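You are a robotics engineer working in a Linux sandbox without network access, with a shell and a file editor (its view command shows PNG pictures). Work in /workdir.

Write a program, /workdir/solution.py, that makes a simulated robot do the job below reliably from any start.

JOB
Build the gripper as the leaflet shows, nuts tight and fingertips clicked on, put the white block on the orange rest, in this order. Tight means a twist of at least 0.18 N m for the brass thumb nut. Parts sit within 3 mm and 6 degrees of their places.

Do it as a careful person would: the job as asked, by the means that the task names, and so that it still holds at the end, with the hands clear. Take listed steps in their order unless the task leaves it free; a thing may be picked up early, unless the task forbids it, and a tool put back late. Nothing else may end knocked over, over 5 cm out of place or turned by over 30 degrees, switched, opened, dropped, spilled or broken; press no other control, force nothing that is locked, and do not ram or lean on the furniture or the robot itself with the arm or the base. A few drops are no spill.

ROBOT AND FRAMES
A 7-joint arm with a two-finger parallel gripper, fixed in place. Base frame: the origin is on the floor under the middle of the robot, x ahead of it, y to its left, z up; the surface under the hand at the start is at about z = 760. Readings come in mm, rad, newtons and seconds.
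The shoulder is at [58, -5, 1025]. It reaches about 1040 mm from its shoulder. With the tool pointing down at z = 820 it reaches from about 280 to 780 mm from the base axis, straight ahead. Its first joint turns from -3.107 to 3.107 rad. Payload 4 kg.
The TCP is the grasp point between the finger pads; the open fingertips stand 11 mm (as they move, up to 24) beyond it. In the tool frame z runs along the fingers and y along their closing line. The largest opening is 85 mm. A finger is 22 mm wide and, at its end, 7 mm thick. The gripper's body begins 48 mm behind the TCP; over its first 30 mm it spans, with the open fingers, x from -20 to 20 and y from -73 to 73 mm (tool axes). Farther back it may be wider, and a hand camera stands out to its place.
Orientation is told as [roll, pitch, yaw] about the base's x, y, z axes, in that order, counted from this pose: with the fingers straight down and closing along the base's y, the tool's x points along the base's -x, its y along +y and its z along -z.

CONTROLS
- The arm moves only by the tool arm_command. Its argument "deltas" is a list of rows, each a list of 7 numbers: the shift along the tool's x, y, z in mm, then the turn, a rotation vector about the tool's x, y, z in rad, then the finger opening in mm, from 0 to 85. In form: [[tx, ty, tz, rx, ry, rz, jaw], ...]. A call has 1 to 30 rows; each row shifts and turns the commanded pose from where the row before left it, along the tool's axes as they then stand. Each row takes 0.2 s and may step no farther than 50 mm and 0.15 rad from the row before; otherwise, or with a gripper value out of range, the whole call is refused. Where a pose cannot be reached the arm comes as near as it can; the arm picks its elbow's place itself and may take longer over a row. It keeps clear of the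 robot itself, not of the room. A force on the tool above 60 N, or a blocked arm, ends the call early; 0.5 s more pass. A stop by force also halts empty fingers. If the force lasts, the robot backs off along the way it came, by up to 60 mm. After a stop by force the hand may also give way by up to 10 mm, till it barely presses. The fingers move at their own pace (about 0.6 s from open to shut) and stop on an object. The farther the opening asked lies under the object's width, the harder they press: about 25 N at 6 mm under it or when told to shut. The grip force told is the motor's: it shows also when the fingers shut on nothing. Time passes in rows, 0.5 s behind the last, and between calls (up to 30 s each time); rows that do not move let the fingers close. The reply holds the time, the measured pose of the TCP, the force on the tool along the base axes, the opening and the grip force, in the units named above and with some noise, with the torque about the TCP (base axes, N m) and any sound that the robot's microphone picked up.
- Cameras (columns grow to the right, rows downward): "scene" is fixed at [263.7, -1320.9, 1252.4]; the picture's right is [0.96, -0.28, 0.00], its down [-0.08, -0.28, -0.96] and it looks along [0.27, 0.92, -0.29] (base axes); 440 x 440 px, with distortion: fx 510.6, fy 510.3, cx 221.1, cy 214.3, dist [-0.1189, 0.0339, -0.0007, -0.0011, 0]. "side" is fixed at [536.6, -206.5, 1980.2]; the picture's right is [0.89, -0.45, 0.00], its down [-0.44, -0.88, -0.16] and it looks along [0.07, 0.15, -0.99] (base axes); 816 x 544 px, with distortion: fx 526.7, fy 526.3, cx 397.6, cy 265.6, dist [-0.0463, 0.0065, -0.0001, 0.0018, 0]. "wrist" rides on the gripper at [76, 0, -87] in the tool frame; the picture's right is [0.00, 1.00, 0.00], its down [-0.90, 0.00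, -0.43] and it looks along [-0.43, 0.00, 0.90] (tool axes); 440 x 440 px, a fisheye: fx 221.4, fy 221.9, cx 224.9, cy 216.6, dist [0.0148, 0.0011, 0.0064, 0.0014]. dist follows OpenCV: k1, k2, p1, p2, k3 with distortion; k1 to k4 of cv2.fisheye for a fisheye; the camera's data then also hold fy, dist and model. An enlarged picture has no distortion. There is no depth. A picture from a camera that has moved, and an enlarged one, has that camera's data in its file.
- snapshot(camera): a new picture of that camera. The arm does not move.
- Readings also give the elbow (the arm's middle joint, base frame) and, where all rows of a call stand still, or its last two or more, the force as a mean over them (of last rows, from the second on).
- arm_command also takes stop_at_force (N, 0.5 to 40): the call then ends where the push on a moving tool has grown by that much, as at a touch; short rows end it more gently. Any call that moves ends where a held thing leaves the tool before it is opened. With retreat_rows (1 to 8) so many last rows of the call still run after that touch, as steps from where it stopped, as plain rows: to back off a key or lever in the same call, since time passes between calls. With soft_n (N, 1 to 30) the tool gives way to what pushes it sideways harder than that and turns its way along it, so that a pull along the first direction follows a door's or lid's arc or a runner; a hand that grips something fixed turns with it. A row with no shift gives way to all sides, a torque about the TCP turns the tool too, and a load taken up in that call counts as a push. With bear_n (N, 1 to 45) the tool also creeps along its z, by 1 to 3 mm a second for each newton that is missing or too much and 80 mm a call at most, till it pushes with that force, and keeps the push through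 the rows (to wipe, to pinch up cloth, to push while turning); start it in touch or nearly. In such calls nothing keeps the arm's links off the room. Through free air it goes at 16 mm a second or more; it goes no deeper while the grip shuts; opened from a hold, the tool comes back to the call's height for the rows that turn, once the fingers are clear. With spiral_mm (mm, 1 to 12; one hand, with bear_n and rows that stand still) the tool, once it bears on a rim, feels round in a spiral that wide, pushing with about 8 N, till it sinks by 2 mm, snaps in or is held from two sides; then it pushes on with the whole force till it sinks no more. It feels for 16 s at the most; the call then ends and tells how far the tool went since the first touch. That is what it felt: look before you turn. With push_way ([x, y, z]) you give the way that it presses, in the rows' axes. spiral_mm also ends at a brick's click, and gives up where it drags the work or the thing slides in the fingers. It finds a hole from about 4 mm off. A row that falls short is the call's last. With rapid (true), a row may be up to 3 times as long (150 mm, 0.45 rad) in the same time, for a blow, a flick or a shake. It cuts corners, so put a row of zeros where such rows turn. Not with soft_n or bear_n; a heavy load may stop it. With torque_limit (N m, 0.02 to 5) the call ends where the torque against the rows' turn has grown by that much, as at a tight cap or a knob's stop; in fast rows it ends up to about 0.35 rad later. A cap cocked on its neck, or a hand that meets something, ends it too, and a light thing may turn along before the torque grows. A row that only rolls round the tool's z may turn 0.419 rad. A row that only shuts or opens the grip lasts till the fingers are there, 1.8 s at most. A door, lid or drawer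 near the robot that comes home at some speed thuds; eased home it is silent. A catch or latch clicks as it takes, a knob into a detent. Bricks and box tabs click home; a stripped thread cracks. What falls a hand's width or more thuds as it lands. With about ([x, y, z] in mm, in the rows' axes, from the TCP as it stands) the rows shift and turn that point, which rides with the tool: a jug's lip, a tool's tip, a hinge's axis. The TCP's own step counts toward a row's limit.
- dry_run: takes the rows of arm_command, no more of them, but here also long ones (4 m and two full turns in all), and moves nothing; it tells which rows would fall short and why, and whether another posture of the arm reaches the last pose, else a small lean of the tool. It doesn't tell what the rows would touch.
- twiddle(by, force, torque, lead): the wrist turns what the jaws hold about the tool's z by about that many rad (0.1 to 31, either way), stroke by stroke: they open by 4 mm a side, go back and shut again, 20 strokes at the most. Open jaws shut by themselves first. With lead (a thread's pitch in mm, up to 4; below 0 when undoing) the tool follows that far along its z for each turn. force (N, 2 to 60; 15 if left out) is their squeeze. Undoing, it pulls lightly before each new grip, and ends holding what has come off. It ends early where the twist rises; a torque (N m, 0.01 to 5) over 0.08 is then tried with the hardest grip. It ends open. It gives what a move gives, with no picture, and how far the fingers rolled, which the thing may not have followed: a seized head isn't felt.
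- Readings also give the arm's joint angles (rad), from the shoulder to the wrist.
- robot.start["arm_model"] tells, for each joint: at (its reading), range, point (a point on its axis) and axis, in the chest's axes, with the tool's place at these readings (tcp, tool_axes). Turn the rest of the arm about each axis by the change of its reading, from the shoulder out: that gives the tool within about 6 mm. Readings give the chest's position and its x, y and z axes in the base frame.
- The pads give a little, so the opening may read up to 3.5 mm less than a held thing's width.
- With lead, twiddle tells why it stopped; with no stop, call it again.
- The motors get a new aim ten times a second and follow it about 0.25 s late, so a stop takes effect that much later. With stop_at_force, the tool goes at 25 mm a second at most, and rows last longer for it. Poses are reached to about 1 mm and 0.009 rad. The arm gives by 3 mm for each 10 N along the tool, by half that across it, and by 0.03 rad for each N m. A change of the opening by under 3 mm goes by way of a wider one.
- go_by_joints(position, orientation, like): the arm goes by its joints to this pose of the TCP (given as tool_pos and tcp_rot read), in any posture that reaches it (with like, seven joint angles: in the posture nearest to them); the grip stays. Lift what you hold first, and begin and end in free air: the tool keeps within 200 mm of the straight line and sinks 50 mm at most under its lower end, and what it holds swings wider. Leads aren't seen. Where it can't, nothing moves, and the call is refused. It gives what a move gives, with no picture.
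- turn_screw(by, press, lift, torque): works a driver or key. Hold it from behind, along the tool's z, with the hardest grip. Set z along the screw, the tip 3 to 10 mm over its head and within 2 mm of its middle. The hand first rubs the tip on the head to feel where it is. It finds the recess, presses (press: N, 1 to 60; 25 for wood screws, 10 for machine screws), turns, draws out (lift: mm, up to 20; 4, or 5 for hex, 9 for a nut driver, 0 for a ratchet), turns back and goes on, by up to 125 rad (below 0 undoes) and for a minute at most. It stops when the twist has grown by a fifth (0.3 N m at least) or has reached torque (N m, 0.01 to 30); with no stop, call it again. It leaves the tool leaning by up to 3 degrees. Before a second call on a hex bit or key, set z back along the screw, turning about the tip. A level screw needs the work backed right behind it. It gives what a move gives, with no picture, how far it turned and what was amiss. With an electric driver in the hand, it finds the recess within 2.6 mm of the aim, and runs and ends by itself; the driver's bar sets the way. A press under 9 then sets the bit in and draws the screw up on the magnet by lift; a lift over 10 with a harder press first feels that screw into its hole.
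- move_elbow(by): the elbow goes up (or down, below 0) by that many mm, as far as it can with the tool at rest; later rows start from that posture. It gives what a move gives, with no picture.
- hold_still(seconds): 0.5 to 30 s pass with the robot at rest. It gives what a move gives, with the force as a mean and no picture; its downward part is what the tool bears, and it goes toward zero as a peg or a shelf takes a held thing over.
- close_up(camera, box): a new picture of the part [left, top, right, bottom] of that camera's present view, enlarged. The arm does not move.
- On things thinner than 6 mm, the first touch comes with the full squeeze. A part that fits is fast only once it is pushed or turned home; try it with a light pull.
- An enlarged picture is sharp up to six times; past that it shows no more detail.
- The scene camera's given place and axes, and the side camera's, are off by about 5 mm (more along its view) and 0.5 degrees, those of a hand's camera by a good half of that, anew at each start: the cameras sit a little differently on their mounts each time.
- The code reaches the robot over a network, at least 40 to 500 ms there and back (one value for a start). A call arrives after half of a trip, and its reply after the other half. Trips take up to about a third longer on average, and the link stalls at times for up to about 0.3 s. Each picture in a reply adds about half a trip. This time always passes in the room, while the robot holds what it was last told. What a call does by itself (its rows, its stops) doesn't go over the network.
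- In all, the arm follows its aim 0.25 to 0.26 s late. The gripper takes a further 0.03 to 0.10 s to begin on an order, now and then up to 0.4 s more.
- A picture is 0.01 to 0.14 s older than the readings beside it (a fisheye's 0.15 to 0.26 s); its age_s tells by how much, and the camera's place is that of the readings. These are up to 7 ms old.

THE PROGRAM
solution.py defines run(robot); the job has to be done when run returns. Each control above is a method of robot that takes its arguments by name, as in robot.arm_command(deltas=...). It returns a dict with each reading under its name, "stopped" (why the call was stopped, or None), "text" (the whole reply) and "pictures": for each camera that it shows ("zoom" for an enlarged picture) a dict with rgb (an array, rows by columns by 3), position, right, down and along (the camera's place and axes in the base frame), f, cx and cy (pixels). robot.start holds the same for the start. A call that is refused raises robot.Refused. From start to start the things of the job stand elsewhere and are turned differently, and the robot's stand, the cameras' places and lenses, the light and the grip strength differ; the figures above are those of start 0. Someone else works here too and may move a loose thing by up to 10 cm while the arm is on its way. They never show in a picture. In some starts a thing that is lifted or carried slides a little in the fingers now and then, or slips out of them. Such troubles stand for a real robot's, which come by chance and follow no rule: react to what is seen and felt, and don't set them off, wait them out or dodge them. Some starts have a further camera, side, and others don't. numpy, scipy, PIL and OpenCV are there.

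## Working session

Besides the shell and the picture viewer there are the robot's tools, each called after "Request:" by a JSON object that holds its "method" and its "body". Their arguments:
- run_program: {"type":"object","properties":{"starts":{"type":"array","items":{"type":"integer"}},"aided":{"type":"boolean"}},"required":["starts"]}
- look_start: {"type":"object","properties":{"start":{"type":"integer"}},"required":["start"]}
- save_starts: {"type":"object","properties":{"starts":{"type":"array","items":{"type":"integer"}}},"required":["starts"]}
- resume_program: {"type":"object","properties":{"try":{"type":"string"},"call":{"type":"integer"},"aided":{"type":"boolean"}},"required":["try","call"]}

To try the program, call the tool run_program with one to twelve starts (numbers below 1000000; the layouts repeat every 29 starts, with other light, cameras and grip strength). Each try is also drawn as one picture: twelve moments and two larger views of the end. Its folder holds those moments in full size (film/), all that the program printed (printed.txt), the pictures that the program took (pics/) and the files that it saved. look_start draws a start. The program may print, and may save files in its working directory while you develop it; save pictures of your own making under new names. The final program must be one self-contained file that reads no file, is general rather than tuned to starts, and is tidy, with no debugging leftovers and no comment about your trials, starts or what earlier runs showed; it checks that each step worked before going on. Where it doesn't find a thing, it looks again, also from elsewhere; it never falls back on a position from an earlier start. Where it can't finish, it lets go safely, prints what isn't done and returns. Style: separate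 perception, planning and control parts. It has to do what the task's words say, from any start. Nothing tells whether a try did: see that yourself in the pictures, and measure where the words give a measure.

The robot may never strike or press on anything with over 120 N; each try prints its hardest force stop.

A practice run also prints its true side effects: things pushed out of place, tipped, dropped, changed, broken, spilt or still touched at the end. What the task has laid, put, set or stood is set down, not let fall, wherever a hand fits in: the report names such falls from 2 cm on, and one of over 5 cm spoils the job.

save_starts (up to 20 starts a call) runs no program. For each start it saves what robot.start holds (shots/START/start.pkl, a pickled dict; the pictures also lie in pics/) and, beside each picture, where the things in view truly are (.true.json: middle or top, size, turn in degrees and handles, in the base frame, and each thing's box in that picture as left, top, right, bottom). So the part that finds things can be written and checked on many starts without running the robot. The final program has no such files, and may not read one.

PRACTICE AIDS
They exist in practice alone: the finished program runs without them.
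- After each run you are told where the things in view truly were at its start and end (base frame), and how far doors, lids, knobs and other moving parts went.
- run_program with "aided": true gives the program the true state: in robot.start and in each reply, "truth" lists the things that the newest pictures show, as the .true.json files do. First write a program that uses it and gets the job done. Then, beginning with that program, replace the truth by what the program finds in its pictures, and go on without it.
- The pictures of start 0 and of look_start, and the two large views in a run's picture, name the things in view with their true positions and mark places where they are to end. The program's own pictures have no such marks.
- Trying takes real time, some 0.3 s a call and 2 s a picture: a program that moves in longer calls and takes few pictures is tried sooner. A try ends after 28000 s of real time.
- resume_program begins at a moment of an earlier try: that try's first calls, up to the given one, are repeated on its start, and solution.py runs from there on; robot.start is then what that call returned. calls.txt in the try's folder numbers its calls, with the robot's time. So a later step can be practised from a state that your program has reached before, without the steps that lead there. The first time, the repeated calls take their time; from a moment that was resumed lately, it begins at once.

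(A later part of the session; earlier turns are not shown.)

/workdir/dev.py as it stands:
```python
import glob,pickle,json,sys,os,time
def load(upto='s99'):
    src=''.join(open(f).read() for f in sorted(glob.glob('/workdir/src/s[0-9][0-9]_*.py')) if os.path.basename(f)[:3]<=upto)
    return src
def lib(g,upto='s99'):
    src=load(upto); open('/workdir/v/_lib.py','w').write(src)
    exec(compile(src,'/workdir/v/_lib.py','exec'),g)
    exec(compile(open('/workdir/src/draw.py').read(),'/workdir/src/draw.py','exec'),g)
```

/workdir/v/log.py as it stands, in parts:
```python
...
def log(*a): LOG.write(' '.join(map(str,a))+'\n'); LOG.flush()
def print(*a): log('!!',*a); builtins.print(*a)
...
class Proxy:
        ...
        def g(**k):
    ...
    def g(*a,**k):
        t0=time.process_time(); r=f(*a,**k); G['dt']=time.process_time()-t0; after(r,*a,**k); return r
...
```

Request:
{"method": "run_program", "body": {"starts": [0,1,2,3,4,5,6,7,8,9], "aided": true}}

```text
start 0: the program ran to its end; ended at 579 s after 363 calls; force stops 0; side effects: gripper arm far is still touched; picture: runs/022_start0/film.png
truly, at the start (base frame, mm): gripper jig middle [498.0, 33.0, 802.0], turned -89.0 degrees; gripper servo middle [429.0, 505.0, 789.0], turned 96.0 degrees; gear arm middle [628.0, 506.0, 777.0], turned -131.0 degrees; finger link middle [503.0, 425.0, 780.0], turned 46.0 degrees; gripper finger middle [597.0, -211.0, 778.0], turned -90.0 degrees; nylon spacer middle [662.0, -366.0, 768.0], turned -95.0 degrees; gear arm middle [565.0, 304.0, 780.0], turned -1.0 degrees; finger link middle [519.0, 514.0, 770.0], turned -170.0 degrees; gripper finger middle [392.0, -240.0, 768.0], turned -102.0 degrees; nylon spacer middle [493.0, -329.0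, 780.0], turned 179.0 degrees; gear cover middle [586.0, -502.0, 764.0], turned 168.0 degrees; fingertip middle [458.0, -428.0, 769.0], turned -36.0 degrees; brass thumb nut middle [432.0, 378.0, 777.0], turned 23.0 degrees; fingertip middle [571.0, -339.0, 778.0], turned -175.0 degrees; brass thumb nut middle [643.0, 238.0, 772.0], turned -123.0 degrees; white block middle [797.0, 169.0, 883.0]
truly, at the end (base frame, mm): gripper jig middle [498.0, 33.0, 802.0], turned -89.0 degrees; gripper servo middle [513.0, 116.0, 797.0], turned -89.0 degrees; gear arm middle [525.0, 88.0, 985.0], turned -49.0 degrees; finger link middle [503.0, 425.0, 780.0], turned 46.0 degrees; gripper finger middle [597.0, -211.0, 778.0], turned -90.0 degrees; nylon spacer middle [662.0, -366.0, 768.0], turned -95.0 degrees; gear arm middle [565.0, 304.0, 780.0], turned -1.0 degrees; finger link middle [519.0, 514.0, 770.0], turned -170.0 degrees; gripper finger middle [392.0, -240.0, 768.0], turned -102.0 degrees; nylon spacer middle [493.0, -329.0, 780.0], turned 179.0 degrees; gear cover middle [586.0, -502.0, 764.0], turned 168.0 degrees; fingertip middle [458.0, -428.0, 769.0], turned -36.0 degrees; brass thumb nut middle [432.0, 378.0, 777.0], turned 23.0 degrees; fingertip middle [571.0, -339.0, 778.0], turned -175.0 degrees; brass thumb nut middle [643.0, 238.0, 772.0], turned -123.0 degrees; white block middle [797.0, 169.0, 883.0]
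servo: it does not go onto its place
gear arm with seven teeth: it does not go onto its place
gear arm with seven teeth: the arm cannot go there (it found no way there; nothing moved)
gear arm with seven teeth: the arm cannot go there (it found no way there; nothing moved)
gear arm with seven teeth: the arm cannot go there (it found no way there; nothing moved)
gear arm with seven teeth: the arm cannot go there (it found no way there; nothing moved)
gear arm with seven teeth: the arm cannot go there (it found no way there; nothing moved)
gear arm with seven teeth: the arm cannot go there (it found no way there; nothing moved)
gear arm with seven teeth: the arm cannot go there (it found no way there; nothing moved)
gear arm with seven teeth: the arm cannot go there (it found no way there; nothing moved)
Stopped: the gear arm with seven teeth could not be fitted

start 1: the program ran to its end; ended at 1160 s after 571 calls; force stops 0; side effects: none; picture: runs/022_start1/film.png
truly, at the start (base frame, mm): gripper jig middle [465.0, 40.0, 802.0], turned -90.0 degrees; gripper servo middle [380.0, 522.0, 783.0], turned 126.0 degrees; gear arm middle [498.0, 242.0, 780.0], turned 74.0 degrees; finger link middle [316.0, 506.0, 770.0], turned 53.0 degrees; gripper finger middle [506.0, -227.0, 778.0], turned -88.0 degrees; nylon spacer middle [406.0, -242.0, 780.0], turned 20.0 degrees; gear arm middle [353.0, 318.0, 780.0], turned 36.0 degrees; finger link middle [397.0, 415.0, 780.0], turned 138.0 degrees; gripper finger middle [363.0, -327.0, 778.0], turned -8.0 degrees; nylon spacer middle [303.0, -406.0, 770.0], turned 75.0 degrees; gear cover middle [435.0, -434.0, 773.0], turned 86.0 degrees; fingertip middle [529.0, -404.0, 778.0], turned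 82.0 degrees; brass thumb nut middle [348.0, 26.0, 767.0], turned 10.0 degrees; fingertip middle [455.0, -202.0, 778.0], turned 87.0 degrees; brass thumb nut middle [459.0, 511.0, 767.0], turned 179.0 degrees; white block middle [695.0, 179.0, 883.0]
truly, at the end (base frame, mm): gripper jig middle [465.0, 40.0, 802.0], turned -90.0 degrees; gripper servo middle [483.0, 123.0, 797.0], turned -90.0 degrees; gear arm middle [495.0, 95.0, 822.0], turned -51.0 degrees; finger link middle [492.0, 59.0, 823.0], turned -51.0 degrees; gripper finger middle [505.0, 21.0, 829.0], turned -91.0 degrees; nylon spacer middle [427.0, 161.0, 810.0], turned -68.0 degrees; gear arm middle [435.0, 95.0, 823.0], turned -129.0 degrees; finger link middle [439.0, 60.0, 823.0], turned -129.0 degrees; gripper finger middle [424.0, 21.0, 829.0], turned -89.0 degrees; nylon spacer middle [502.0, 162.0, 810.0], turned 165.0 degrees; gear cover middle [464.0, 121.0, 824.0], turned -90.0 degrees; fingertip middle [437.0, -18.0, 837.0], turned 90.0 degrees; brass thumb nut middle [428.0, 161.0, 842.0], turned 30.0 degrees; fingertip middle [492.0, -18.0, 837.0], turned -91.0 degrees; brass thumb nut middle [502.0, 161.0, 842.0], turned -68.0 degrees; white block middle [465.0, -43.0, 836.0]
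link: it is no longer where it was seen
link: it has shifted too far in the fingers

start 2: the program ran to its end; ended at 1026 s after 579 calls; force stops 0; side effects: none; picture: runs/022_start2/film.png
truly, at the start (base frame, mm): gripper jig middle [394.0, 45.0, 802.0], turned -106.0 degrees; gripper servo middle [500.0, 363.0, 793.0], turned 174.0 degrees; gear arm middle [449.0, 526.0, 770.0], turned 21.0 degrees; finger link middle [547.0, 495.0, 770.0], turned 117.0 degrees; gripper finger middle [497.0, -211.0, 778.0], turned -90.0 degrees; nylon spacer middle [397.0, -463.0, 770.0], turned -53.0 degrees; gear arm middle [537.0, 286.0, 780.0], turned -40.0 degrees; finger link middle [436.0, 306.0, 780.0], turned 51.0 degrees; gripper finger middle [423.0, -211.0, 778.0], turned -90.0 degrees; nylon spacer middle [445.0, -432.0, 770.0], turned 67.0 degrees; gear cover middle [378.0, -332.0, 774.0], turned 90.0 degrees; fingertip middle [525.0, -398.0, 778.0], turned 137.0 degrees; brass thumb nut middle [545.0, 407.0, 771.0], turned 111.0 degrees; fingertip middle [540.0, -97.0, 769.0], turned 86.0 degrees; brass thumb nut middle [315.0, 269.0, 771.0], turned 48.0 degrees; white block middle [708.0, 186.0, 883.0]
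truly, at the end (base frame, mm): gripper jig middle [394.0, 45.0, 802.0], turned -106.0 degrees; gripper servo middle [435.0, 120.0, 797.0], turned -106.0 degrees; gear arm middle [438.0, 90.0, 822.0], turned -66.0 degrees; finger link middle [374.0, 71.0, 823.0], turned -145.0 degrees; gripper finger middle [430.0, 17.0, 829.0], turned -105.0 degrees; nylon spacer middle [463.0, 151.0, 810.0], turned 156.0 degrees; gear arm middle [380.0, 106.0, 823.0], turned -145.0 degrees; finger link middle [426.0, 57.0, 823.0], turned -66.0 degrees; gripper finger middle [351.0, 37.0, 829.0], turned -104.0 degrees; nylon spacer middle [391.0, 172.0, 810.0], turned -68.0 degrees; gear cover middle [417.0, 123.0, 824.0], turned -106.0 degrees; fingertip middle [353.0, -3.0, 837.0], turned -106.0 degrees; brass thumb nut middle [463.0, 151.0, 842.0], turned 122.0 degrees; fingertip middle [408.0, -18.0, 837.0], turned -105.0 degrees; brass thumb nut middle [391.0, 171.0, 842.0], turned -118.0 degrees; white block middle [371.0, -37.0, 836.0]

start 3: the program ran to its end; ended at 1120 s after 524 calls; force stops 0; side effects: none; picture: runs/022_start3/film.png
truly, at the start (base frame, mm): gripper jig middle [425.0, 147.0, 802.0], turned -88.0 degrees; gripper servo middle [343.0, 630.0, 783.0], turned 65.0 degrees; gear arm middle [451.0, 397.0, 780.0], turned -51.0 degrees; finger link middle [486.0, 611.0, 770.0], turned 158.0 degrees; gripper finger middle [473.0, -202.0, 778.0], turned 101.0 degrees; nylon spacer middle [500.0, -318.0, 770.0], turned -30.0 degrees; gear arm middle [294.0, 332.0, 780.0], turned 91.0 degrees; finger link middle [402.0, 327.0, 780.0], turned -167.0 degrees; gripper finger middle [364.0, -55.0, 778.0], turned -177.0 degrees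; nylon spacer middle [355.0, -343.0, 770.0], turned 20.0 degrees; gear cover middle [318.0, -205.0, 774.0], turned -66.0 degrees; fingertip middle [396.0, -341.0, 769.0], turned 143.0 degrees; brass thumb nut middle [290.0, 603.0, 769.0], turned -31.0 degrees; fingertip middle [306.0, 139.0, 769.0], turned 119.0 degrees; brass thumb nut middle [291.0, 515.0, 777.0], turned 72.0 degrees; white block middle [653.0, 282.0, 883.0]
truly, at the end (base frame, mm): gripper jig middle [425.0, 146.0, 802.0], turned -88.0 degrees; gripper servo middle [439.0, 230.0, 797.0], turned -88.0 degrees; gear arm middle [452.0, 203.0, 822.0], turned -48.0 degrees; finger link middle [451.0, 167.0, 823.0], turned -48.0 degrees; gripper finger middle [467.0, 129.0, 829.0], turned -86.0 degrees; nylon spacer middle [382.0, 266.0, 810.0], turned 152.0 degrees; gear arm middle [393.0, 201.0, 823.0], turned -128.0 degrees; finger link middle [397.0, 165.0, 823.0], turned -128.0 degrees; gripper finger middle [384.0, 126.0, 829.0], turned -88.0 degrees; nylon spacer middle [458.0, 268.0, 810.0], turned 129.0 degrees; gear cover middle [422.0, 228.0, 824.0], turned -88.0 degrees; fingertip middle [457.0, 89.0, 837.0], turned -88.0 degrees; brass thumb nut middle [457.0, 269.0, 842.0], turned -155.0 degrees; fingertip middle [398.0, 88.0, 837.0], turned 92.0 degrees; brass thumb nut middle [383.0, 266.0, 842.0], turned 168.0 degrees; white block middle [429.0, 67.0, 836.0]

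start 4: the program ran to its end; ended at 1098 s after 457 calls; force stops 0; side effects: gripper tip far is still touched; picture: runs/022_start4/film.png
truly, at the start (base frame, mm): gripper jig middle [496.0, 100.0, 802.0], turned -91.0 degrees; gripper servo middle [462.0, 580.0, 783.0], turned 75.0 degrees; gear arm middle [561.0, 401.0, 780.0], turned -77.0 degrees; finger link middle [458.0, 430.0, 780.0], turned 33.0 degrees; gripper finger middle [579.0, -139.0, 778.0], turned 86.0 degrees; nylon spacer middle [573.0, -381.0, 770.0], turned 12.0 degrees; gear arm middle [417.0, 335.0, 780.0], turned -65.0 degrees; finger link middle [564.0, 299.0, 780.0], turned -171.0 degrees; gripper finger middle [414.0, -114.0, 778.0], turned 38.0 degrees; nylon spacer middle [543.0, -267.0, 780.0], turned 67.0 degrees; gear cover middle [398.0, -374.0, 770.0], turned -173.0 degrees; fingertip middle [508.0, -379.0, 771.0], turned 9.0 degrees; brass thumb nut middle [584.0, 496.0, 777.0], turned -161.0 degrees; fingertip middle [549.0, -421.0, 769.0], turned 85.0 degrees; brass thumb nut middle [358.0, 106.0, 767.0], turned -9.0 degrees; white block middle [754.0, 226.0, 883.0]
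truly, at the end (base frame, mm): gripper jig middle [496.0, 100.0, 802.0], turned -91.0 degrees; gripper servo middle [516.0, 183.0, 797.0], turned -91.0 degrees; gear arm middle [527.0, 155.0, 822.0], turned -51.0 degrees; finger link middle [470.0, 120.0, 823.0], turned -131.0 degrees; gripper finger middle [538.0, 80.0, 829.0], turned -90.0 degrees; nylon spacer middle [536.0, 220.0, 810.0], turned -95.0 degrees; gear arm middle [468.0, 156.0, 823.0], turned -131.0 degrees; finger link middle [523.0, 119.0, 823.0], turned -51.0 degrees; gripper finger middle [455.0, 83.0, 829.0], turned -91.0 degrees; nylon spacer middle [462.0, 222.0, 810.0], turned -50.0 degrees; gear cover middle [498.0, 182.0, 824.0], turned -91.0 degrees; fingertip middle [472.0, -349.0, 979.0], turned 8.0 degrees; brass thumb nut middle [535.0, 220.0, 842.0], turned 100.0 degrees; fingertip middle [525.0, 41.0, 837.0], turned -92.0 degrees; brass thumb nut middle [461.0, 222.0, 842.0], turned -94.0 degrees; white block middle [754.0, 226.0, 883.0]
link: it has shifted too far in the fingers
fingertip: the arm cannot go there (it found no way there; nothing moved)
fingertip: the arm cannot go there (it found no way there; nothing moved)
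fingertip: the arm cannot go there (it found no way there; nothing moved)
fingertip: the arm cannot go there (it found no way there; nothing moved)
fingertip: the arm cannot go there (it found no way there; nothing moved)
fingertip: the arm cannot go there (it found no way there; nothing moved)
fingertip: the arm cannot go there (it found no way there; nothing moved)
fingertip: the arm cannot go there (it found no way there; nothing moved)
fingertip: the arm cannot go there (it found no way there; nothing moved)
Stopped: the fingertip could not be fitted

start 5: the program ran to its end; ended at 1085 s after 582 calls; force stops 0; side effects: none; picture: runs/022_start5/film.png
truly, at the start (base frame, mm): gripper jig middle [333.0, -268.0, 802.0], turned -134.0 degrees; gripper servo middle [608.0, 21.0, 793.0], turned 142.0 degrees; gear arm middle [535.0, -69.0, 780.0], turned -118.0 degrees; finger link middle [596.0, -117.0, 776.0], turned 98.0 degrees; gripper finger middle [109.0, -425.0, 778.0], turned -70.0 degrees; nylon spacer middle [33.0, -670.0, 770.0], turned 169.0 degrees; gear arm middle [709.0, 37.0, 770.0], turned 154.0 degrees; finger link middle [596.0, 143.0, 770.0], turned 10.0 degrees; gripper finger middle [-21.0, -404.0, 774.0], turned -136.0 degrees; nylon spacer middle [129.0, -566.0, 780.0], turned 153.0 degrees; gear cover middle [-90.0, -542.0, 770.0], turned 163.0 degrees; fingertip middle [266.0, -156.0, 769.0], turned 125.0 degrees; brass thumb nut middle [147.0, -211.0, 767.0], turned 69.0 degrees; fingertip middle [89.0, -279.0, 769.0], turned -87.0 degrees; brass thumb nut middle [544.0, -163.0, 773.0], turned -131.0 degrees; white block middle [573.0, -321.0, 883.0]
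truly, at the end (base frame, mm): gripper jig middle [333.0, -268.0, 802.0], turned -134.0 degrees; gripper servo middle [404.0, -221.0, 797.0], turned -134.0 degrees; gear arm middle [393.0, -249.0, 822.0], turned -95.0 degrees; finger link middle [366.0, -272.0, 823.0], turned -95.0 degrees; gripper finger middle [349.0, -310.0, 829.0], turned -135.0 degrees; nylon spacer middle [443.0, -206.0, 810.0], turned -59.0 degrees; gear arm middle [350.0, -207.0, 823.0], turned -173.0 degrees; finger link middle [328.0, -235.0, 823.0], turned -173.0 degrees; gripper finger middle [290.0, -252.0, 829.0], turned -135.0 degrees; nylon spacer middle [390.0, -154.0, 810.0], turned 64.0 degrees; gear cover middle [390.0, -208.0, 824.0], turned -134.0 degrees; fingertip middle [313.0, -329.0, 837.0], turned 45.0 degrees; brass thumb nut middle [444.0, -206.0, 842.0], turned -177.0 degrees; fingertip middle [271.0, -288.0, 837.0], turned -134.0 degrees; brass thumb nut middle [391.0, -155.0, 842.0], turned -3.0 degrees; white block middle [275.0, -326.0, 836.0]
link: it has shifted too far in the fingers

start 6: the program ran to its end; ended at 214 s after 95 calls; force stops 0; side effects: gripper servo is still touched; picture: runs/022_start6/film.png
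truly, at the start (base frame, mm): gripper jig middle [515.0, 140.0, 802.0], turned -90.0 degrees; gripper servo middle [635.0, 533.0, 770.0], turned 98.0 degrees; gear arm middle [600.0, 390.0, 777.0], turned 135.0 degrees; finger link middle [369.0, 553.0, 779.0], turned -25.0 degrees; gripper finger middle [362.0, -56.0, 774.0], turned 110.0 degrees; nylon spacer middle [572.0, -353.0, 770.0], turned 65.0 degrees; gear arm middle [487.0, 513.0, 780.0], turned 95.0 degrees; finger link middle [404.0, 288.0, 770.0], turned -113.0 degrees; gripper finger middle [489.0, -326.0, 768.0], turned 168.0 degrees; nylon spacer middle [456.0, -156.0, 780.0], turned -162.0 degrees; gear cover middle [428.0, -232.0, 774.0], turned 90.0 degrees; fingertip middle [507.0, -230.0, 778.0], turned 83.0 degrees; brass thumb nut middle [490.0, 385.0, 777.0], turned 44.0 degrees; fingertip middle [389.0, 40.0, 769.0], turned -120.0 degrees; brass thumb nut middle [592.0, 604.0, 767.0], turned 63.0 degrees; white block middle [752.0, 274.0, 883.0]
truly, at the end (base frame, mm): gripper jig middle [515.0, 140.0, 802.0], turned -90.0 degrees; gripper servo middle [608.0, 509.0, 978.0], turned 97.0 degrees; gear arm middle [600.0, 390.0, 777.0], turned 135.0 degrees; finger link middle [369.0, 553.0, 779.0], turned -25.0 degrees; gripper finger middle [362.0, -56.0, 774.0], turned 110.0 degrees; nylon spacer middle [572.0, -353.0, 770.0], turned 65.0 degrees; gear arm middle [487.0, 513.0, 780.0], turned 95.0 degrees; finger link middle [404.0, 288.0, 770.0], turned -113.0 degrees; gripper finger middle [489.0, -326.0, 768.0], turned 168.0 degrees; nylon spacer middle [456.0, -156.0, 780.0], turned -162.0 degrees; gear cover middle [428.0, -232.0, 774.0], turned 90.0 degrees; fingertip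 middle [507.0, -230.0, 778.0], turned 83.0 degrees; brass thumb nut middle [490.0, 385.0, 777.0], turned 44.0 degrees; fingertip middle [389.0, 40.0, 769.0], turned -120.0 degrees; brass thumb nut middle [592.0, 604.0, 767.0], turned 63.0 degrees; white block middle [752.0, 274.0, 883.0]
servo: the arm cannot go there (it found no way there; nothing moved)
servo: the arm cannot go there (it found no way there; nothing moved)
servo: the arm cannot go there (it found no way there; nothing moved)
servo: the arm cannot go there (it found no way there; nothing moved)
servo: the arm cannot go there (it found no way there; nothing moved)
servo: the arm cannot go there (it found no way there; nothing moved)
servo: the arm cannot go there (it found no way there; nothing moved)
servo: the arm cannot go there (it found no way there; nothing moved)
servo: the arm cannot go there (it found no way there; nothing moved)
Stopped: the servo could not be fitted

start 7: the program ran to its end; ended at 1900 s after 878 calls; force stops 0; side effects: none; picture: runs/022_start7/film.png
truly, at the start (base frame, mm): gripper jig middle [416.0, 140.0, 802.0], turned -90.0 degrees; gripper servo middle [379.0, 524.0, 793.0], turned -14.0 degrees; gear arm middle [508.0, 602.0, 776.0], turned 15.0 degrees; finger link middle [253.0, 349.0, 770.0], turned 67.0 degrees; gripper finger middle [454.0, -104.0, 778.0], turned -94.0 degrees; nylon spacer middle [305.0, -140.0, 780.0], turned 12.0 degrees; gear arm middle [361.0, 409.0, 780.0], turned -93.0 degrees; finger link middle [289.0, 541.0, 780.0], turned 111.0 degrees; gripper finger middle [500.0, -243.0, 776.0], turned -165.0 degrees; nylon spacer middle [403.0, -141.0, 780.0], turned 110.0 degrees; gear cover middle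 [343.0, -399.0, 764.0], turned -22.0 degrees; fingertip middle [310.0, 122.0, 769.0], turned -166.0 degrees; brass thumb nut middle [493.0, 360.0, 772.0], turned -5.0 degrees; fingertip middle [313.0, -192.0, 778.0], turned 35.0 degrees; brass thumb nut middle [495.0, 542.0, 770.0], turned -79.0 degrees; white block middle [672.0, 285.0, 883.0]
truly, at the end (base frame, mm): gripper jig middle [416.0, 140.0, 802.0], turned -90.0 degrees; gripper servo middle [435.0, 223.0, 797.0], turned -90.0 degrees; gear arm middle [447.0, 195.0, 822.0], turned -50.0 degrees; finger link middle [443.0, 160.0, 823.0], turned -49.0 degrees; gripper finger middle [458.0, 122.0, 829.0], turned -90.0 degrees; nylon spacer middle [379.0, 261.0, 810.0], turned -176.0 degrees; gear arm middle [387.0, 196.0, 823.0], turned -129.0 degrees; finger link middle [390.0, 160.0, 823.0], turned -129.0 degrees; gripper finger middle [376.0, 121.0, 829.0], turned -90.0 degrees; nylon spacer middle [453.0, 261.0, 810.0], turned 158.0 degrees; gear cover middle [417.0, 223.0, 824.0], turned -90.0 degrees; fingertip middle [388.0, 82.0, 837.0], turned 90.0 degrees; brass thumb nut middle [379.0, 261.0, 842.0], turned -105.0 degrees; fingertip middle [446.0, 83.0, 837.0], turned -90.0 degrees; brass thumb nut middle [453.0, 261.0, 842.0], turned 153.0 degrees; white block middle [416.0, 57.0, 836.0]
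gear arm with seven teeth: it slipped out of the fingers
gear arm with seven teeth: the arm was stopped on its way
gear arm with seven teeth: it slipped out of the fingers
gear arm with six teeth: it slipped out of the fingers
gear arm with six teeth: the arm was stopped on its way
gear arm with six teeth: it slipped out of the fingers
white block: it is no longer where it was seen

start 8: the program ran to its end; ended at 1000 s after 547 calls; force stops 0; side effects: none; picture: runs/022_start8/film.png
truly, at the start (base frame, mm): gripper jig middle [556.0, 81.0, 802.0], turned -96.0 degrees; gripper servo middle [431.0, 378.0, 793.0], turned 158.0 degrees; gear arm middle [627.0, 414.0, 780.0], turned 55.0 degrees; finger link middle [522.0, 504.0, 780.0], turned 106.0 degrees; gripper finger middle [556.0, -150.0, 778.0], turned 15.0 degrees; nylon spacer middle [501.0, -209.0, 780.0], turned 156.0 degrees; gear arm middle [434.0, 432.0, 780.0], turned 177.0 degrees; finger link middle [474.0, 568.0, 770.0], turned 1.0 degrees; gripper finger middle [483.0, -381.0, 774.0], turned 3.0 degrees; nylon spacer middle [459.0, -313.0, 780.0], turned -111.0 degrees; gear cover middle [632.0, -403.0, 770.0], turned 71.0 degrees; fingertip middle [578.0, -252.0, 778.0], turned 139.0 degrees; brass thumb nut middle [596.0, 511.0, 777.0], turned -53.0 degrees; fingertip middle [427.0, 229.0, 769.0], turned 49.0 degrees; brass thumb nut middle [653.0, 264.0, 767.0], turned 23.0 degrees; white block middle [783.0, 246.0, 883.0]
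truly, at the end (base frame, mm): gripper jig middle [556.0, 81.0, 802.0], turned -96.0 degrees; gripper servo middle [583.0, 161.0, 797.0], turned -96.0 degrees; gear arm middle [592.0, 132.0, 822.0], turned -57.0 degrees; finger link middle [532.0, 104.0, 823.0], turned -137.0 degrees; gripper finger middle [595.0, 57.0, 829.0], turned -96.0 degrees; nylon spacer middle [606.0, 198.0, 810.0], turned -93.0 degrees; gear arm middle [533.0, 140.0, 823.0], turned -137.0 degrees; finger link middle [585.0, 97.0, 823.0], turned -57.0 degrees; gripper finger middle [514.0, 69.0, 829.0], turned -95.0 degrees; nylon spacer middle [532.0, 206.0, 810.0], turned 29.0 degrees; gear cover middle [565.0, 164.0, 824.0], turned -96.0 degrees; fingertip middle [523.0, 29.0, 837.0], turned -96.0 degrees; brass thumb nut middle [533.0, 205.0, 842.0], turned -171.0 degrees; fingertip middle [579.0, 20.0, 837.0], turned -96.0 degrees; brass thumb nut middle [606.0, 197.0, 842.0], turned 109.0 degrees; white block middle [546.0, 0.0, 836.0]

start 9: the program ran to its end; ended at 1068 s after 557 calls; force stops 0; side effects: none; picture: runs/022_start9/film.png
truly, at the start (base frame, mm): gripper jig middle [477.0, 322.0, 802.0], turned -45.0 degrees; gripper servo middle [257.0, 600.0, 793.0], turned -64.0 degrees; gear arm middle [299.0, 387.0, 778.0], turned -135.0 degrees; finger link middle [143.0, 691.0, 770.0], turned -48.0 degrees; gripper finger middle [787.0, 140.0, 776.0], turned -136.0 degrees; nylon spacer middle [789.0, -39.0, 768.0], turned -137.0 degrees; gear arm middle [249.0, 474.0, 780.0], turned -48.0 degrees; finger link middle [76.0, 589.0, 770.0], turned 74.0 degrees; gripper finger middle [670.0, 152.0, 778.0], turned 132.0 degrees; nylon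 spacer middle [666.0, 247.0, 770.0], turned -128.0 degrees; gear cover middle [679.0, -3.0, 774.0], turned 135.0 degrees; fingertip middle [859.0, 52.0, 773.0], turned 68.0 degrees; brass thumb nut middle [404.0, 509.0, 770.0], turned -124.0 degrees; fingertip middle [445.0, 204.0, 769.0], turned 169.0 degrees; brass thumb nut middle [347.0, 532.0, 777.0], turned -173.0 degrees; white block middle [537.0, 588.0, 883.0]
truly, at the end (base frame, mm): gripper jig middle [477.0, 322.0, 802.0], turned -45.0 degrees; gripper servo middle [432.0, 394.0, 797.0], turned -45.0 degrees; gear arm middle [460.0, 383.0, 822.0], turned -5.0 degrees; finger link middle [445.0, 318.0, 823.0], turned -85.0 degrees; gripper finger middle [519.0, 339.0, 829.0], turned -45.0 degrees; nylon spacer middle [418.0, 434.0, 810.0], turned 13.0 degrees; gear arm middle [417.0, 341.0, 823.0], turned -85.0 degrees; finger link middle [483.0, 355.0, 823.0], turned -5.0 degrees; gripper finger middle [462.0, 281.0, 829.0], turned -44.0 degrees; nylon spacer middle [366.0, 381.0, 810.0], turned 166.0 degrees; gear cover middle [419.0, 381.0, 824.0], turned -45.0 degrees; fingertip middle [538.0, 303.0, 837.0], turned 135.0 degrees; brass thumb nut middle [418.0, 434.0, 842.0], turned -166.0 degrees; fingertip middle [498.0, 263.0, 837.0], turned 135.0 degrees; brass thumb nut middle [366.0, 381.0, 842.0], turned -61.0 degrees; white block middle [536.0, 264.0, 836.0]
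```

```bash
cd /workdir; tail -qn1 runs/022_start*/log.txt; sed -n '4,200p' runs/022_start0/log.txt | grep -v "^    F" | cut -c1-150 | awk 'NR<45'
```

```text
END call 363 clock 579 real 1015 cpu 75
END call 571 clock 1160 real 2066 cpu 120
END call 579 clock 1026 real 1980 cpu 116
END call 524 clock 1120 real 2039 cpu 116
END call 457 clock 1098 real 1723 cpu 103
END call 582 clock 1085 real 1960 cpu 117
END call 95 clock 214 real 441 cpu 66
END call 878 clock 1900 real 2728 cpu 207
END call 547 clock 1000 real 1956 cpu 114
END call 557 clock 1068 real 1891 cpu 124
survey v14 cover 0.87; right finger 0.86; left finger 0.69; six 0.67; seven 0.69; link 0.77; link 0.72; fingertip 0.72; fingertip 0.85; thumb nut 0.79
STEP 0 servo call 48 clock 92 real 211 cpu 51
  id v15 servo g0.54 [ 429.  506.  790.] t22 err[ 0.1  0.7  0.7] tilt23 3s
  to_seat 1.3(g0.1 s0.2 e1.1) w20 o31/27 lean 15/7 4s
  confirm v17 d[ 0.6 -0.2  0.2] r[-0.2  0.   0.4] err[ 0.2  1.3  0.7] tilt23
  took w20.0 g25
  hand v18 g0.42 d [ 0.6  0.   2. ] r [ 0.  -1.8 -0. ] err[ 0.5 -1.5  4.1] tilt3 aim d[-0.3 -0.1  1.1] r[-0.1 -0.1 -0.1]
   #66 arm_com {'stop_at_force': 5} z858.6 F [ 0.2 -0.1  0.6] Tz 0.02 w20.0 g24 stopped in row 5: FORCE; 
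  steer [-0.4 -0.1  2.6]
   #69 arm_com {'stop_at_force': 5} z858.6 F [-0.2 -0.7  0.4] Tz -0.03 w20.0 g25 stopped in row 4: FORCE; 
  slide False [-0.  -0.2 30. ] F [-0.2  0.1  5.8]
  hand v19 g0.40 d [-0.  0.  0.] r [ 0.  -0.1  0. ] err[-0.  -2.2  4.4] tilt1 aim d[-0.5 -0.7 -0.3] r[-0.1 -0.1 -0. ]
   #84 arm_com {'stop_at_force': 5} z858.8 F [ 0.1  0.5  0.8] Tz 0.03 w20.0 g25 stopped in row 6: FORCE; 
  steer [-0.  -0.4  2.7]
   #86 arm_com {'stop_at_force': 5} z858.8 F [ 0.7  0.2  0.9] Tz -0.02 w20.0 g25 stopped in row 4: FORCE; 
  slide False [ 0.3 -0.4 30.1] F [-0.1 -0.7  6.7]
  hand v20 g0.42 d [-0.  0. -0.] r [ 0.  -0.1 -0. ] err[-0.3 -1.4  4.8] tilt1 aim d[-0.3 -0.4 -0.7] r[-0.1 -0.2 -0. ]
   #101 arm_com {'stop_at_force': 5} z858.7 F [-0.4 -0.1  0.2] Tz 0.01 w20.0 g25 stopped in row 6: FORCE; 
  steer [-0.   0.4  2.5]
   #105 arm_com {'stop_at_force': 5} z858.6 F [-0.9 -0.5  0.5] Tz -0.02 w20.0 g25 stopped in row 4: FORCE; 
  slide False [  0.9   0.2  29.9] F [-1.4  0.5  8.7]
  hand v21 g0.42 d [-0.  0. -0.] r [ 0. -0. -0.] err[ 0.6 -1.7  4.8] tilt1 aim d[ 0.1 -0.2 -0.5] r[-0.1 -0.2 -0.1]
  steer [ 0.  -0.4  2.5]
   #121 arm_com {'stop_at_force': 5} z858.6 F [-1.1 -0.2  0.2] Tz -0.04 w20.0 g25 stopped in row 4: FORCE; 
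  slide False [  0.7   0.9  29.9] F [-1.5 -0.8  6.4]
  hand v22 g0.40 d [-0.  0. -0.] r [ 0. -0. -0.] err[ 0.3 -1.5  4.8] tilt1 aim d[-0.4 -0.  -0.6] r[-0.2  0.2 -0. ]
   #136 arm_com {'stop_at_force': 5} z858.7 F [-0.7 -0.6 -1.1] Tz 0.00 w20.0 g25 stopped in row 6: FORCE; 
  steer [-0.2 -0.2  2.6]
   #141 arm_com {'stop_at_force': 5} z858.7 F [-0.1 -0.2  0.8] Tz 0.00 w20.0 g24 stopped in row 4: FORCE; 
  slide False [-0.6  0.4 30. ] F [-0.3  0.1  5.5]
  hand v23 g0.43 d [-0.  0. -0.] r [ 0. -0. -0.] err[-0.5 -1.6  4.7] tilt1 aim d[-0.3  0.8 -0.5] r[-0.2  0.1 -0. ]
   #156 arm_com {'stop_at_force': 5} z858.8 F [ 0.6 -1.1  0.5] Tz 0.01 w20.0 g24 stopped in row 6: FORCE; 
  steer [-0.3 -0.1  2.6]
   #161 arm_com {'stop_at_force': 5} z858.7 F [-0.5  0.4  0.1] Tz -0.02 w20.0 g24 stopped in row 4: FORCE; 
  slide False [-0.7 -0.7 30. ] F [-2.  -0.7  7.5]
  hand v24 g0.45 d [-0.  0. -0.] r [ 0.  -0.1 -0. ] err[ 0.1 -1.7  4.3] tilt1 aim d[-0.2  0.2 -0.1] r[-0.2  0.1 -0.1]
  steer [ 0.1 -0.   0.4]
   #180 arm_com {'stop_at_force': 5} z832.3 F [-1.  -2.9  0.3] Tz 0.00 w20.0 g25 stopped in row 24: FORCE 
  slide False [ 0.3 -1.4  3.7] F [-0.8 -2.3  7.3]
!! servo: it does not go onto its place
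  hand v25 g0.47 d [-0.7  0.   0.4] r [ 0.   2.4  0. ] err[ 1.9 -0.4  3.7] tilt0 aim d[-0.3 -0.2 -1.1] r[-0.2 -0.1  0.2]
   #196 arm_com {'stop_at_force': 2.5} z829.7 F [-0.3  0.   0. ] Tz -0.02 w20.0 g24 stopped in row 4: FORCE; 
  id v26 servo g0.55 [ 498. -244.  793.] t0 err[-0.2  0.7  0.2] tilt0 1s
  to_seat 0.4(g-0.0 s0.0 e0.4) w20 o31/27 lean 0/0 1s
```

```bash
cd /workdir && sed -n '4,300p' runs/022_start0/log.txt | grep -v "^    F\|FORCE\|steer\|refused" | cut -c1-130 | awk '/STEP 1/{f=1} f' | head -24; ./py v/vw.py 022_start0 15 17 18 18r 31 33
```

```text
STEP 1 seven call 223 clock 396 real 686 cpu 68
  id v32 seven g0.78 [ 628.  506.  778.] t11 err[-0.3  0.2  0.7] tilt12 2s
  to_seat 1.8(g0.5 s0.2 e1.1) w13 o24/20 lean 9/15 1s
  confirm v34 d[ 0.2 -0.3  0. ] r[-0. -0. -0.] err[-0.6  0.2  0.7] tilt12
  took w13.5 g24
  hand v35 g0.74 d [-0.1  0.  -0. ] r [-0.  -2.5  0. ] err[ 1.2  0.5  1.4] tilt2 aim d[-0.7  0.2  0.3] r[ 0.3 -0.   0.1]
  slide False [-0.1  0.2  2.4] F [ 1.1  0.   6.5]
  hand v36 g0.76 d [-0.  0.  0.] r [-0.  -0.7  0. ] err[ 1.2 -0.1  1.6] tilt3 aim d[-0.4  0.5  0.1] r[ 0.2 -0.2 -0. ]
  slide False [ 0.4 -0.1  2.9] F [ 0.3 -0.3  4.9]
  hand v37 g0.77 d [-0.  0.  0.] r [-0.  -0.2  0. ] err[ 1.2  0.1  0.9] tilt3 aim d[-0.3  0.6 -0.1] r[ 0.2  0.1  0. ]
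  slide False [ 1.8 -0.8  5.6] F [ 1.3  0.4  5.3]
  hand v38 g0.76 d [-0.1 -0.1 -0.1] r [ 0.   0.7 -0. ] err[ 0.7  0.1  0.7] tilt5 aim d[-0.5  1.1  0.1] r[ 0.2  0.2 -0.1]
  slide False [ 0.7  0.1  2.8] F [ 0.  -0.8  5.5]
  hand v39 g0.78 d [-0.1 -0.  -0. ] r [-0.   0.5  0. ] err[ 0.6 -0.4  0.3] tilt3 aim d[-0.2 -0.1  0.5] r[ 0.1 -0.2 -0.2]
  slide False [-0.3  0.4  2.7] F [-0.6 -0.1  6. ]
  hand v40 g0.78 d [-0. -0. -0.] r [-0.   0.3  0. ] err[ 1.  -0.1  0.4] tilt3 aim d[-0.4  0.4  0.5] r[ 0.1  0.2 -0.2]
  slide False [-0.6  0.   2.2] F [-0.2 -0.9  6.2]
  hand v41 g0.79 d [-0.  0.  0.] r [-0.   0.2  0. ] err[ 0.3 -0.3  0.8] tilt3 aim d[-0.6  0.4 -0.1] r[-0.1  0.1 -0.2]
  slide False [-0.3 -0.7  2.2] F [ 0.4 -0.3  6.2]
!! gear arm with seven teeth: it does not go onto its place
!! gear arm with seven teeth: the arm cannot go there (it found no way there; nothing moved)
!! gear arm with seven teeth: the arm cannot go there (it found no way there; nothing moved)
!! gear arm with seven teeth: the arm cannot go there (it found no way there; nothing moved)
!! gear arm with seven teeth: the arm cannot go there (it found no way there; nothing moved)
```

View /workdir/v/a.png

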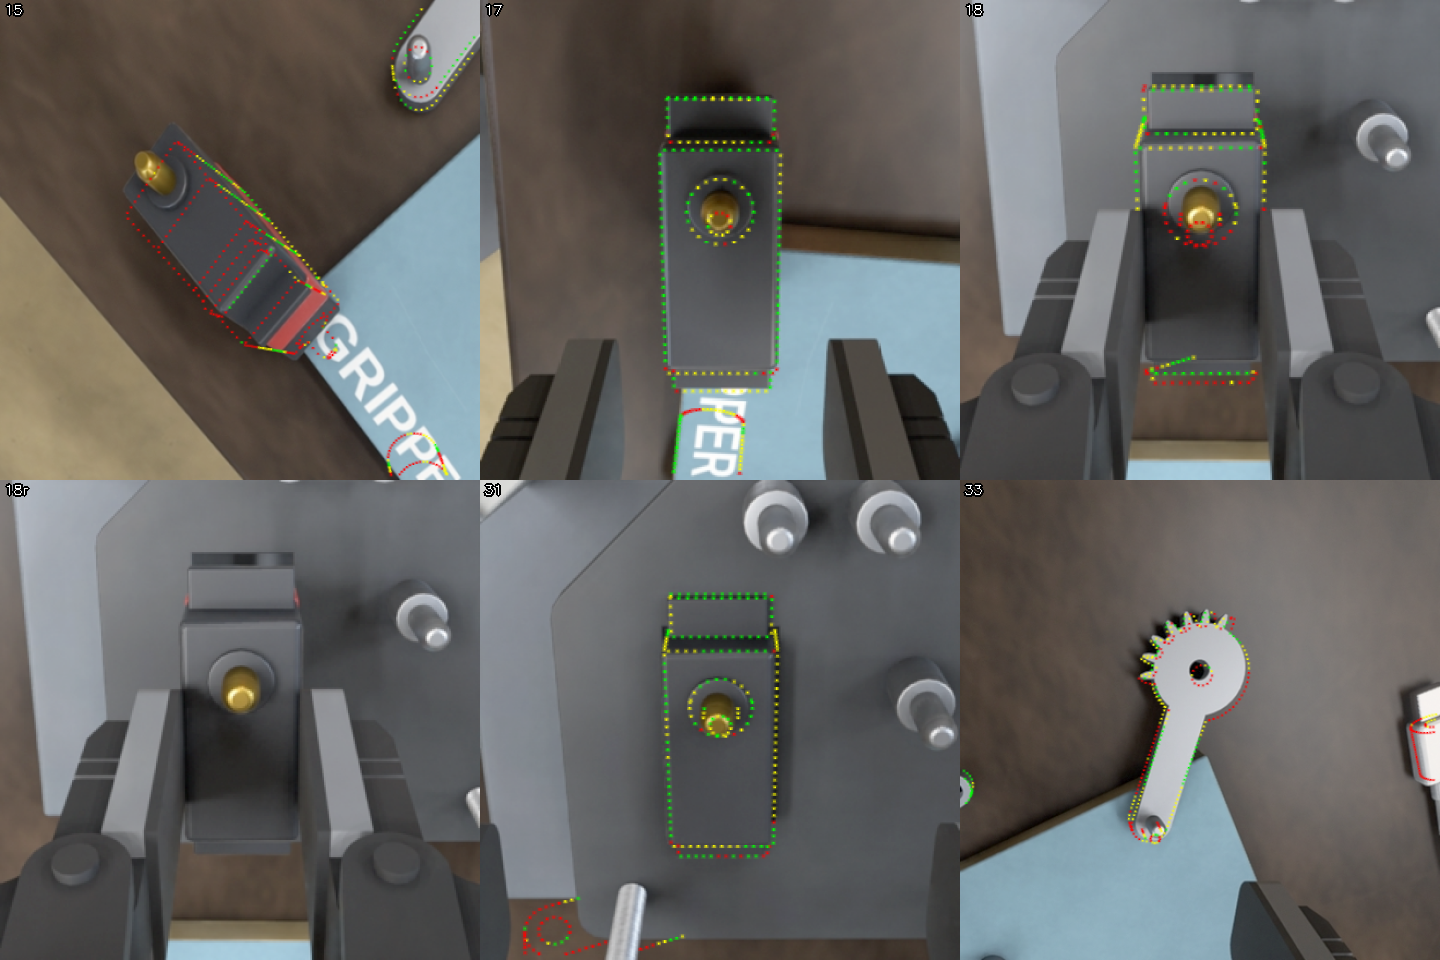

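```bash
cd /workdir && cat > v/h1.py <<'EOF'
import re,glob,sys,numpy as np
for f in sorted(glob.glob('/workdir/runs/%s*/log.txt'%sys.argv[1])):
    step=''; prev=''; n=0; out=[]
    for l in open(f):
        if l.startswith('STEP'): step=l.split()[2]
        if l.startswith('  hand') and prev.startswith('  took'):
            n+=1
            m=re.match(r'  hand v(\d+) g(\S+) d \[(.*?)\] r \[(.*?)\] err\[(.*?)\] tilt(\S+)',l)
            if m:
                d,r,e=[np.array(m.group(i).split(),float) for i in (3,4,5)]
                if np.linalg.norm(d)>1.3 or abs(r[1])>1.5 or np.linalg.norm(e)>1.8 or (m.group(6)!='None' and int(m.group(6))>1): out.append('  %s v%s g%s d%s r%.1f e%s t%s %s'%(step,m.group(1),m.group(2),d,r[1],e,m.group(6),prev.split()[1]))
        if l.startswith('  took') or l.startswith('  hand'): prev=l
    print(f.split('/')[-2],n); print('\n'.join(out))
EOF
python v/h1.py 022
```

```text
022_start0 3
  servo v18 g0.42 d[0.6 0.  2. ] r-1.8 e[ 0.5 -1.5  4.1] t3 w20.0
  seven v35 g0.74 d[-0.1  0.  -0. ] r-2.5 e[1.2 0.5 1.4] t2 w13.5
022_start1 17
  six v34 g0.44 d[0.2 0.  1.6] r5.5 e[-0.5 -0.6  0.8] t6 w12.7
  link v40 g0.51 d[0.1 0.  0.7] r3.5 e[-0.7 -0.8  0.8] t3 w13.2
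  link v54 g0.60 d[-0.4  0.  -0.6] r2.7 e[0.5 0.4 1. ] t2 w12.6
  cover v93 g0.86 d[-0.5  0.   3.3] r2.4 e[-0.1 -0.1  0.5] t2 w51.9
  fingertip v117 g0.41 d[-0.  0. -0.] r0.3 e[-0.6 -1.3  1.6] t7 w22.6
  white v123 g0.46 d[-0.2 -0.   1.2] r0.3 e[-0.3  0.2  2.1] tNone w21.6
022_start2 17
  link v40 g0.45 d[0.2 0.1 0.3] r2.2 e[ 0.6 -0.5  1.1] t1 w12.4
  right v66 g0.46 d[0.1 0.2 0.2] r1.8 e[ 0.4 -0.   1.5] t0 w15.1
  spacer v72 g0.35 d[0.3 0.  0.6] r0.1 e[-0.6 -2.  -1.2] t0 w16.1
  thumb v88 g0.60 d[-0.1  0.  -0.1] r3.1 e[-0.3 -0.9  0.9] t11 w25.7
  fingertip v105 g0.54 d[-0.1  0.   0.2] r3.0 e[ 0.7 -0.1  0.3] t0 w22.0
  white v116 g0.57 d[-0. -0.  0.] r1.5 e[ 0.  -0.3  2.2] tNone w20.9
022_start3 16
  right v66 g0.53 d[ 0.8 -0.   4.7] r5.9 e[ 0.7 -0.5  0.7] t7 w14.8
  cover v86 g0.77 d[-0.6  0.1  2.4] r-1.5 e[ 0.4 -0.6  0.6] t2 w52.2
  fingertip v101 g0.60 d[0.2 0.  1.7] r-0.2 e[ 0.8 -0.7  0.2] t1 w21.8
  fingertip v108 g0.64 d[0.2 0.  0.2] r2.3 e[0.9 0.4 0.6] t1 w30.0
  white v112 g0.19 d[0.5 0.  1. ] r-3.5 e[ 0.8 -2.3  1.2] tNone w22.0
022_start4 14
  seven v26 g0.46 d[-0.   0.1 -0. ] r-0.2 e[ 1.7 -0.6  1. ] t0 w12.8
  link v38 g0.62 d[-0.4  0.  -1.3] r-0.2 e[0.2 0.1 0.1] t1 w12.7
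  thumb v93 g0.72 d[0.6 0.  1.4] r-0.4 e[ 1.1 -1.4 -0.6] t1 w26.3
022_start5 17
  link v38 g0.51 d[-0.   0.1  0. ] r-1.9 e[-0.7  1.1 -0.8] t1 w12.8
  cover v86 g0.78 d[1.  0.1 0.9] r-0.0 e[-1.  -0.4  0.3] t0 w52.2
  thumb v100 g0.62 d[0.1 0.  0.2] r-1.9 e[-1.3  2.4  0.6] t12 w24.9
  fingertip v111 g0.56 d[0.3 0.  1.5] r-0.9 e[ 0.4  1.  -1. ] t1 w22.0
022_start6 0

022_start7 16
  spacer v162 g0.17 d[-0.4  0.  -1.3] r-0.0 e[ 0.1 -0.5  1.3] t0 w15.4
  thumb v182 g0.59 d[-0.1  0.  -0.2] r2.1 e[0.3 0.8 0.5] t1 w24.9
  thumb v188 g0.78 d[0.6 0.1 1.5] r-0.8 e[ 0.6 -0.4 -0.3] t1 w26.0
  fingertip v193 g0.51 d[0.4 0.1 1.9] r-1.0 e[ 0.9 -0.3  1.4] t2 w22.0
  fingertip v200 g0.55 d[-0.8  0.   0.1] r3.6 e[ 0.8 -0.1  1.1] t0 w21.9
  white v216 g0.56 d[ 0.  -0.1  0. ] r1.0 e[0.6 0.7 2.3] tNone w21.6
022_start8 15
  link v52 g0.46 d[-0.  0. -0.] r-1.6 e[-0.6 -0.6 -0.1] t1 w12.9
  white v115 g0.43 d[0.1 0.  1.6] r1.1 e[ 0.5 -0.7  7.6] tNone w21.0
022_start9 18
  link v38 g0.46 d[-0.3  0.  -1. ] r0.7 e[1.3 0.9 1.4] t0 w12.8
  left v58 g0.40 d[-0.2  0.1  0.6] r-2.2 e[ 0.9  0.3 -0.3] t1 w15.4
  spacer v68 g0.58 d[ 0.6 -0.   2.1] r0.1 e[-0.2  0.3  0.5] t179 w16.0
  spacer v72 g0.16 d[ 0.1 -0.   0.1] r-0.9 e[ 1.2 -0.2 -0.9] t180 w15.9
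  thumb v90 g0.69 d[0.4 0.  1.2] r-0.6 e[ 0.3  0.7 -0.4] t2 w25.5
  fingertip v103 g0.48 d[ 0.8 -0.   1.6] r-2.3 e[ 0.3 -0.5 -3.5] t1 w30.1
  white v119 g0.36 d[-0. -0.  0.] r-1.3 e[0.7 1.9 1. ] tNone w21.4
```

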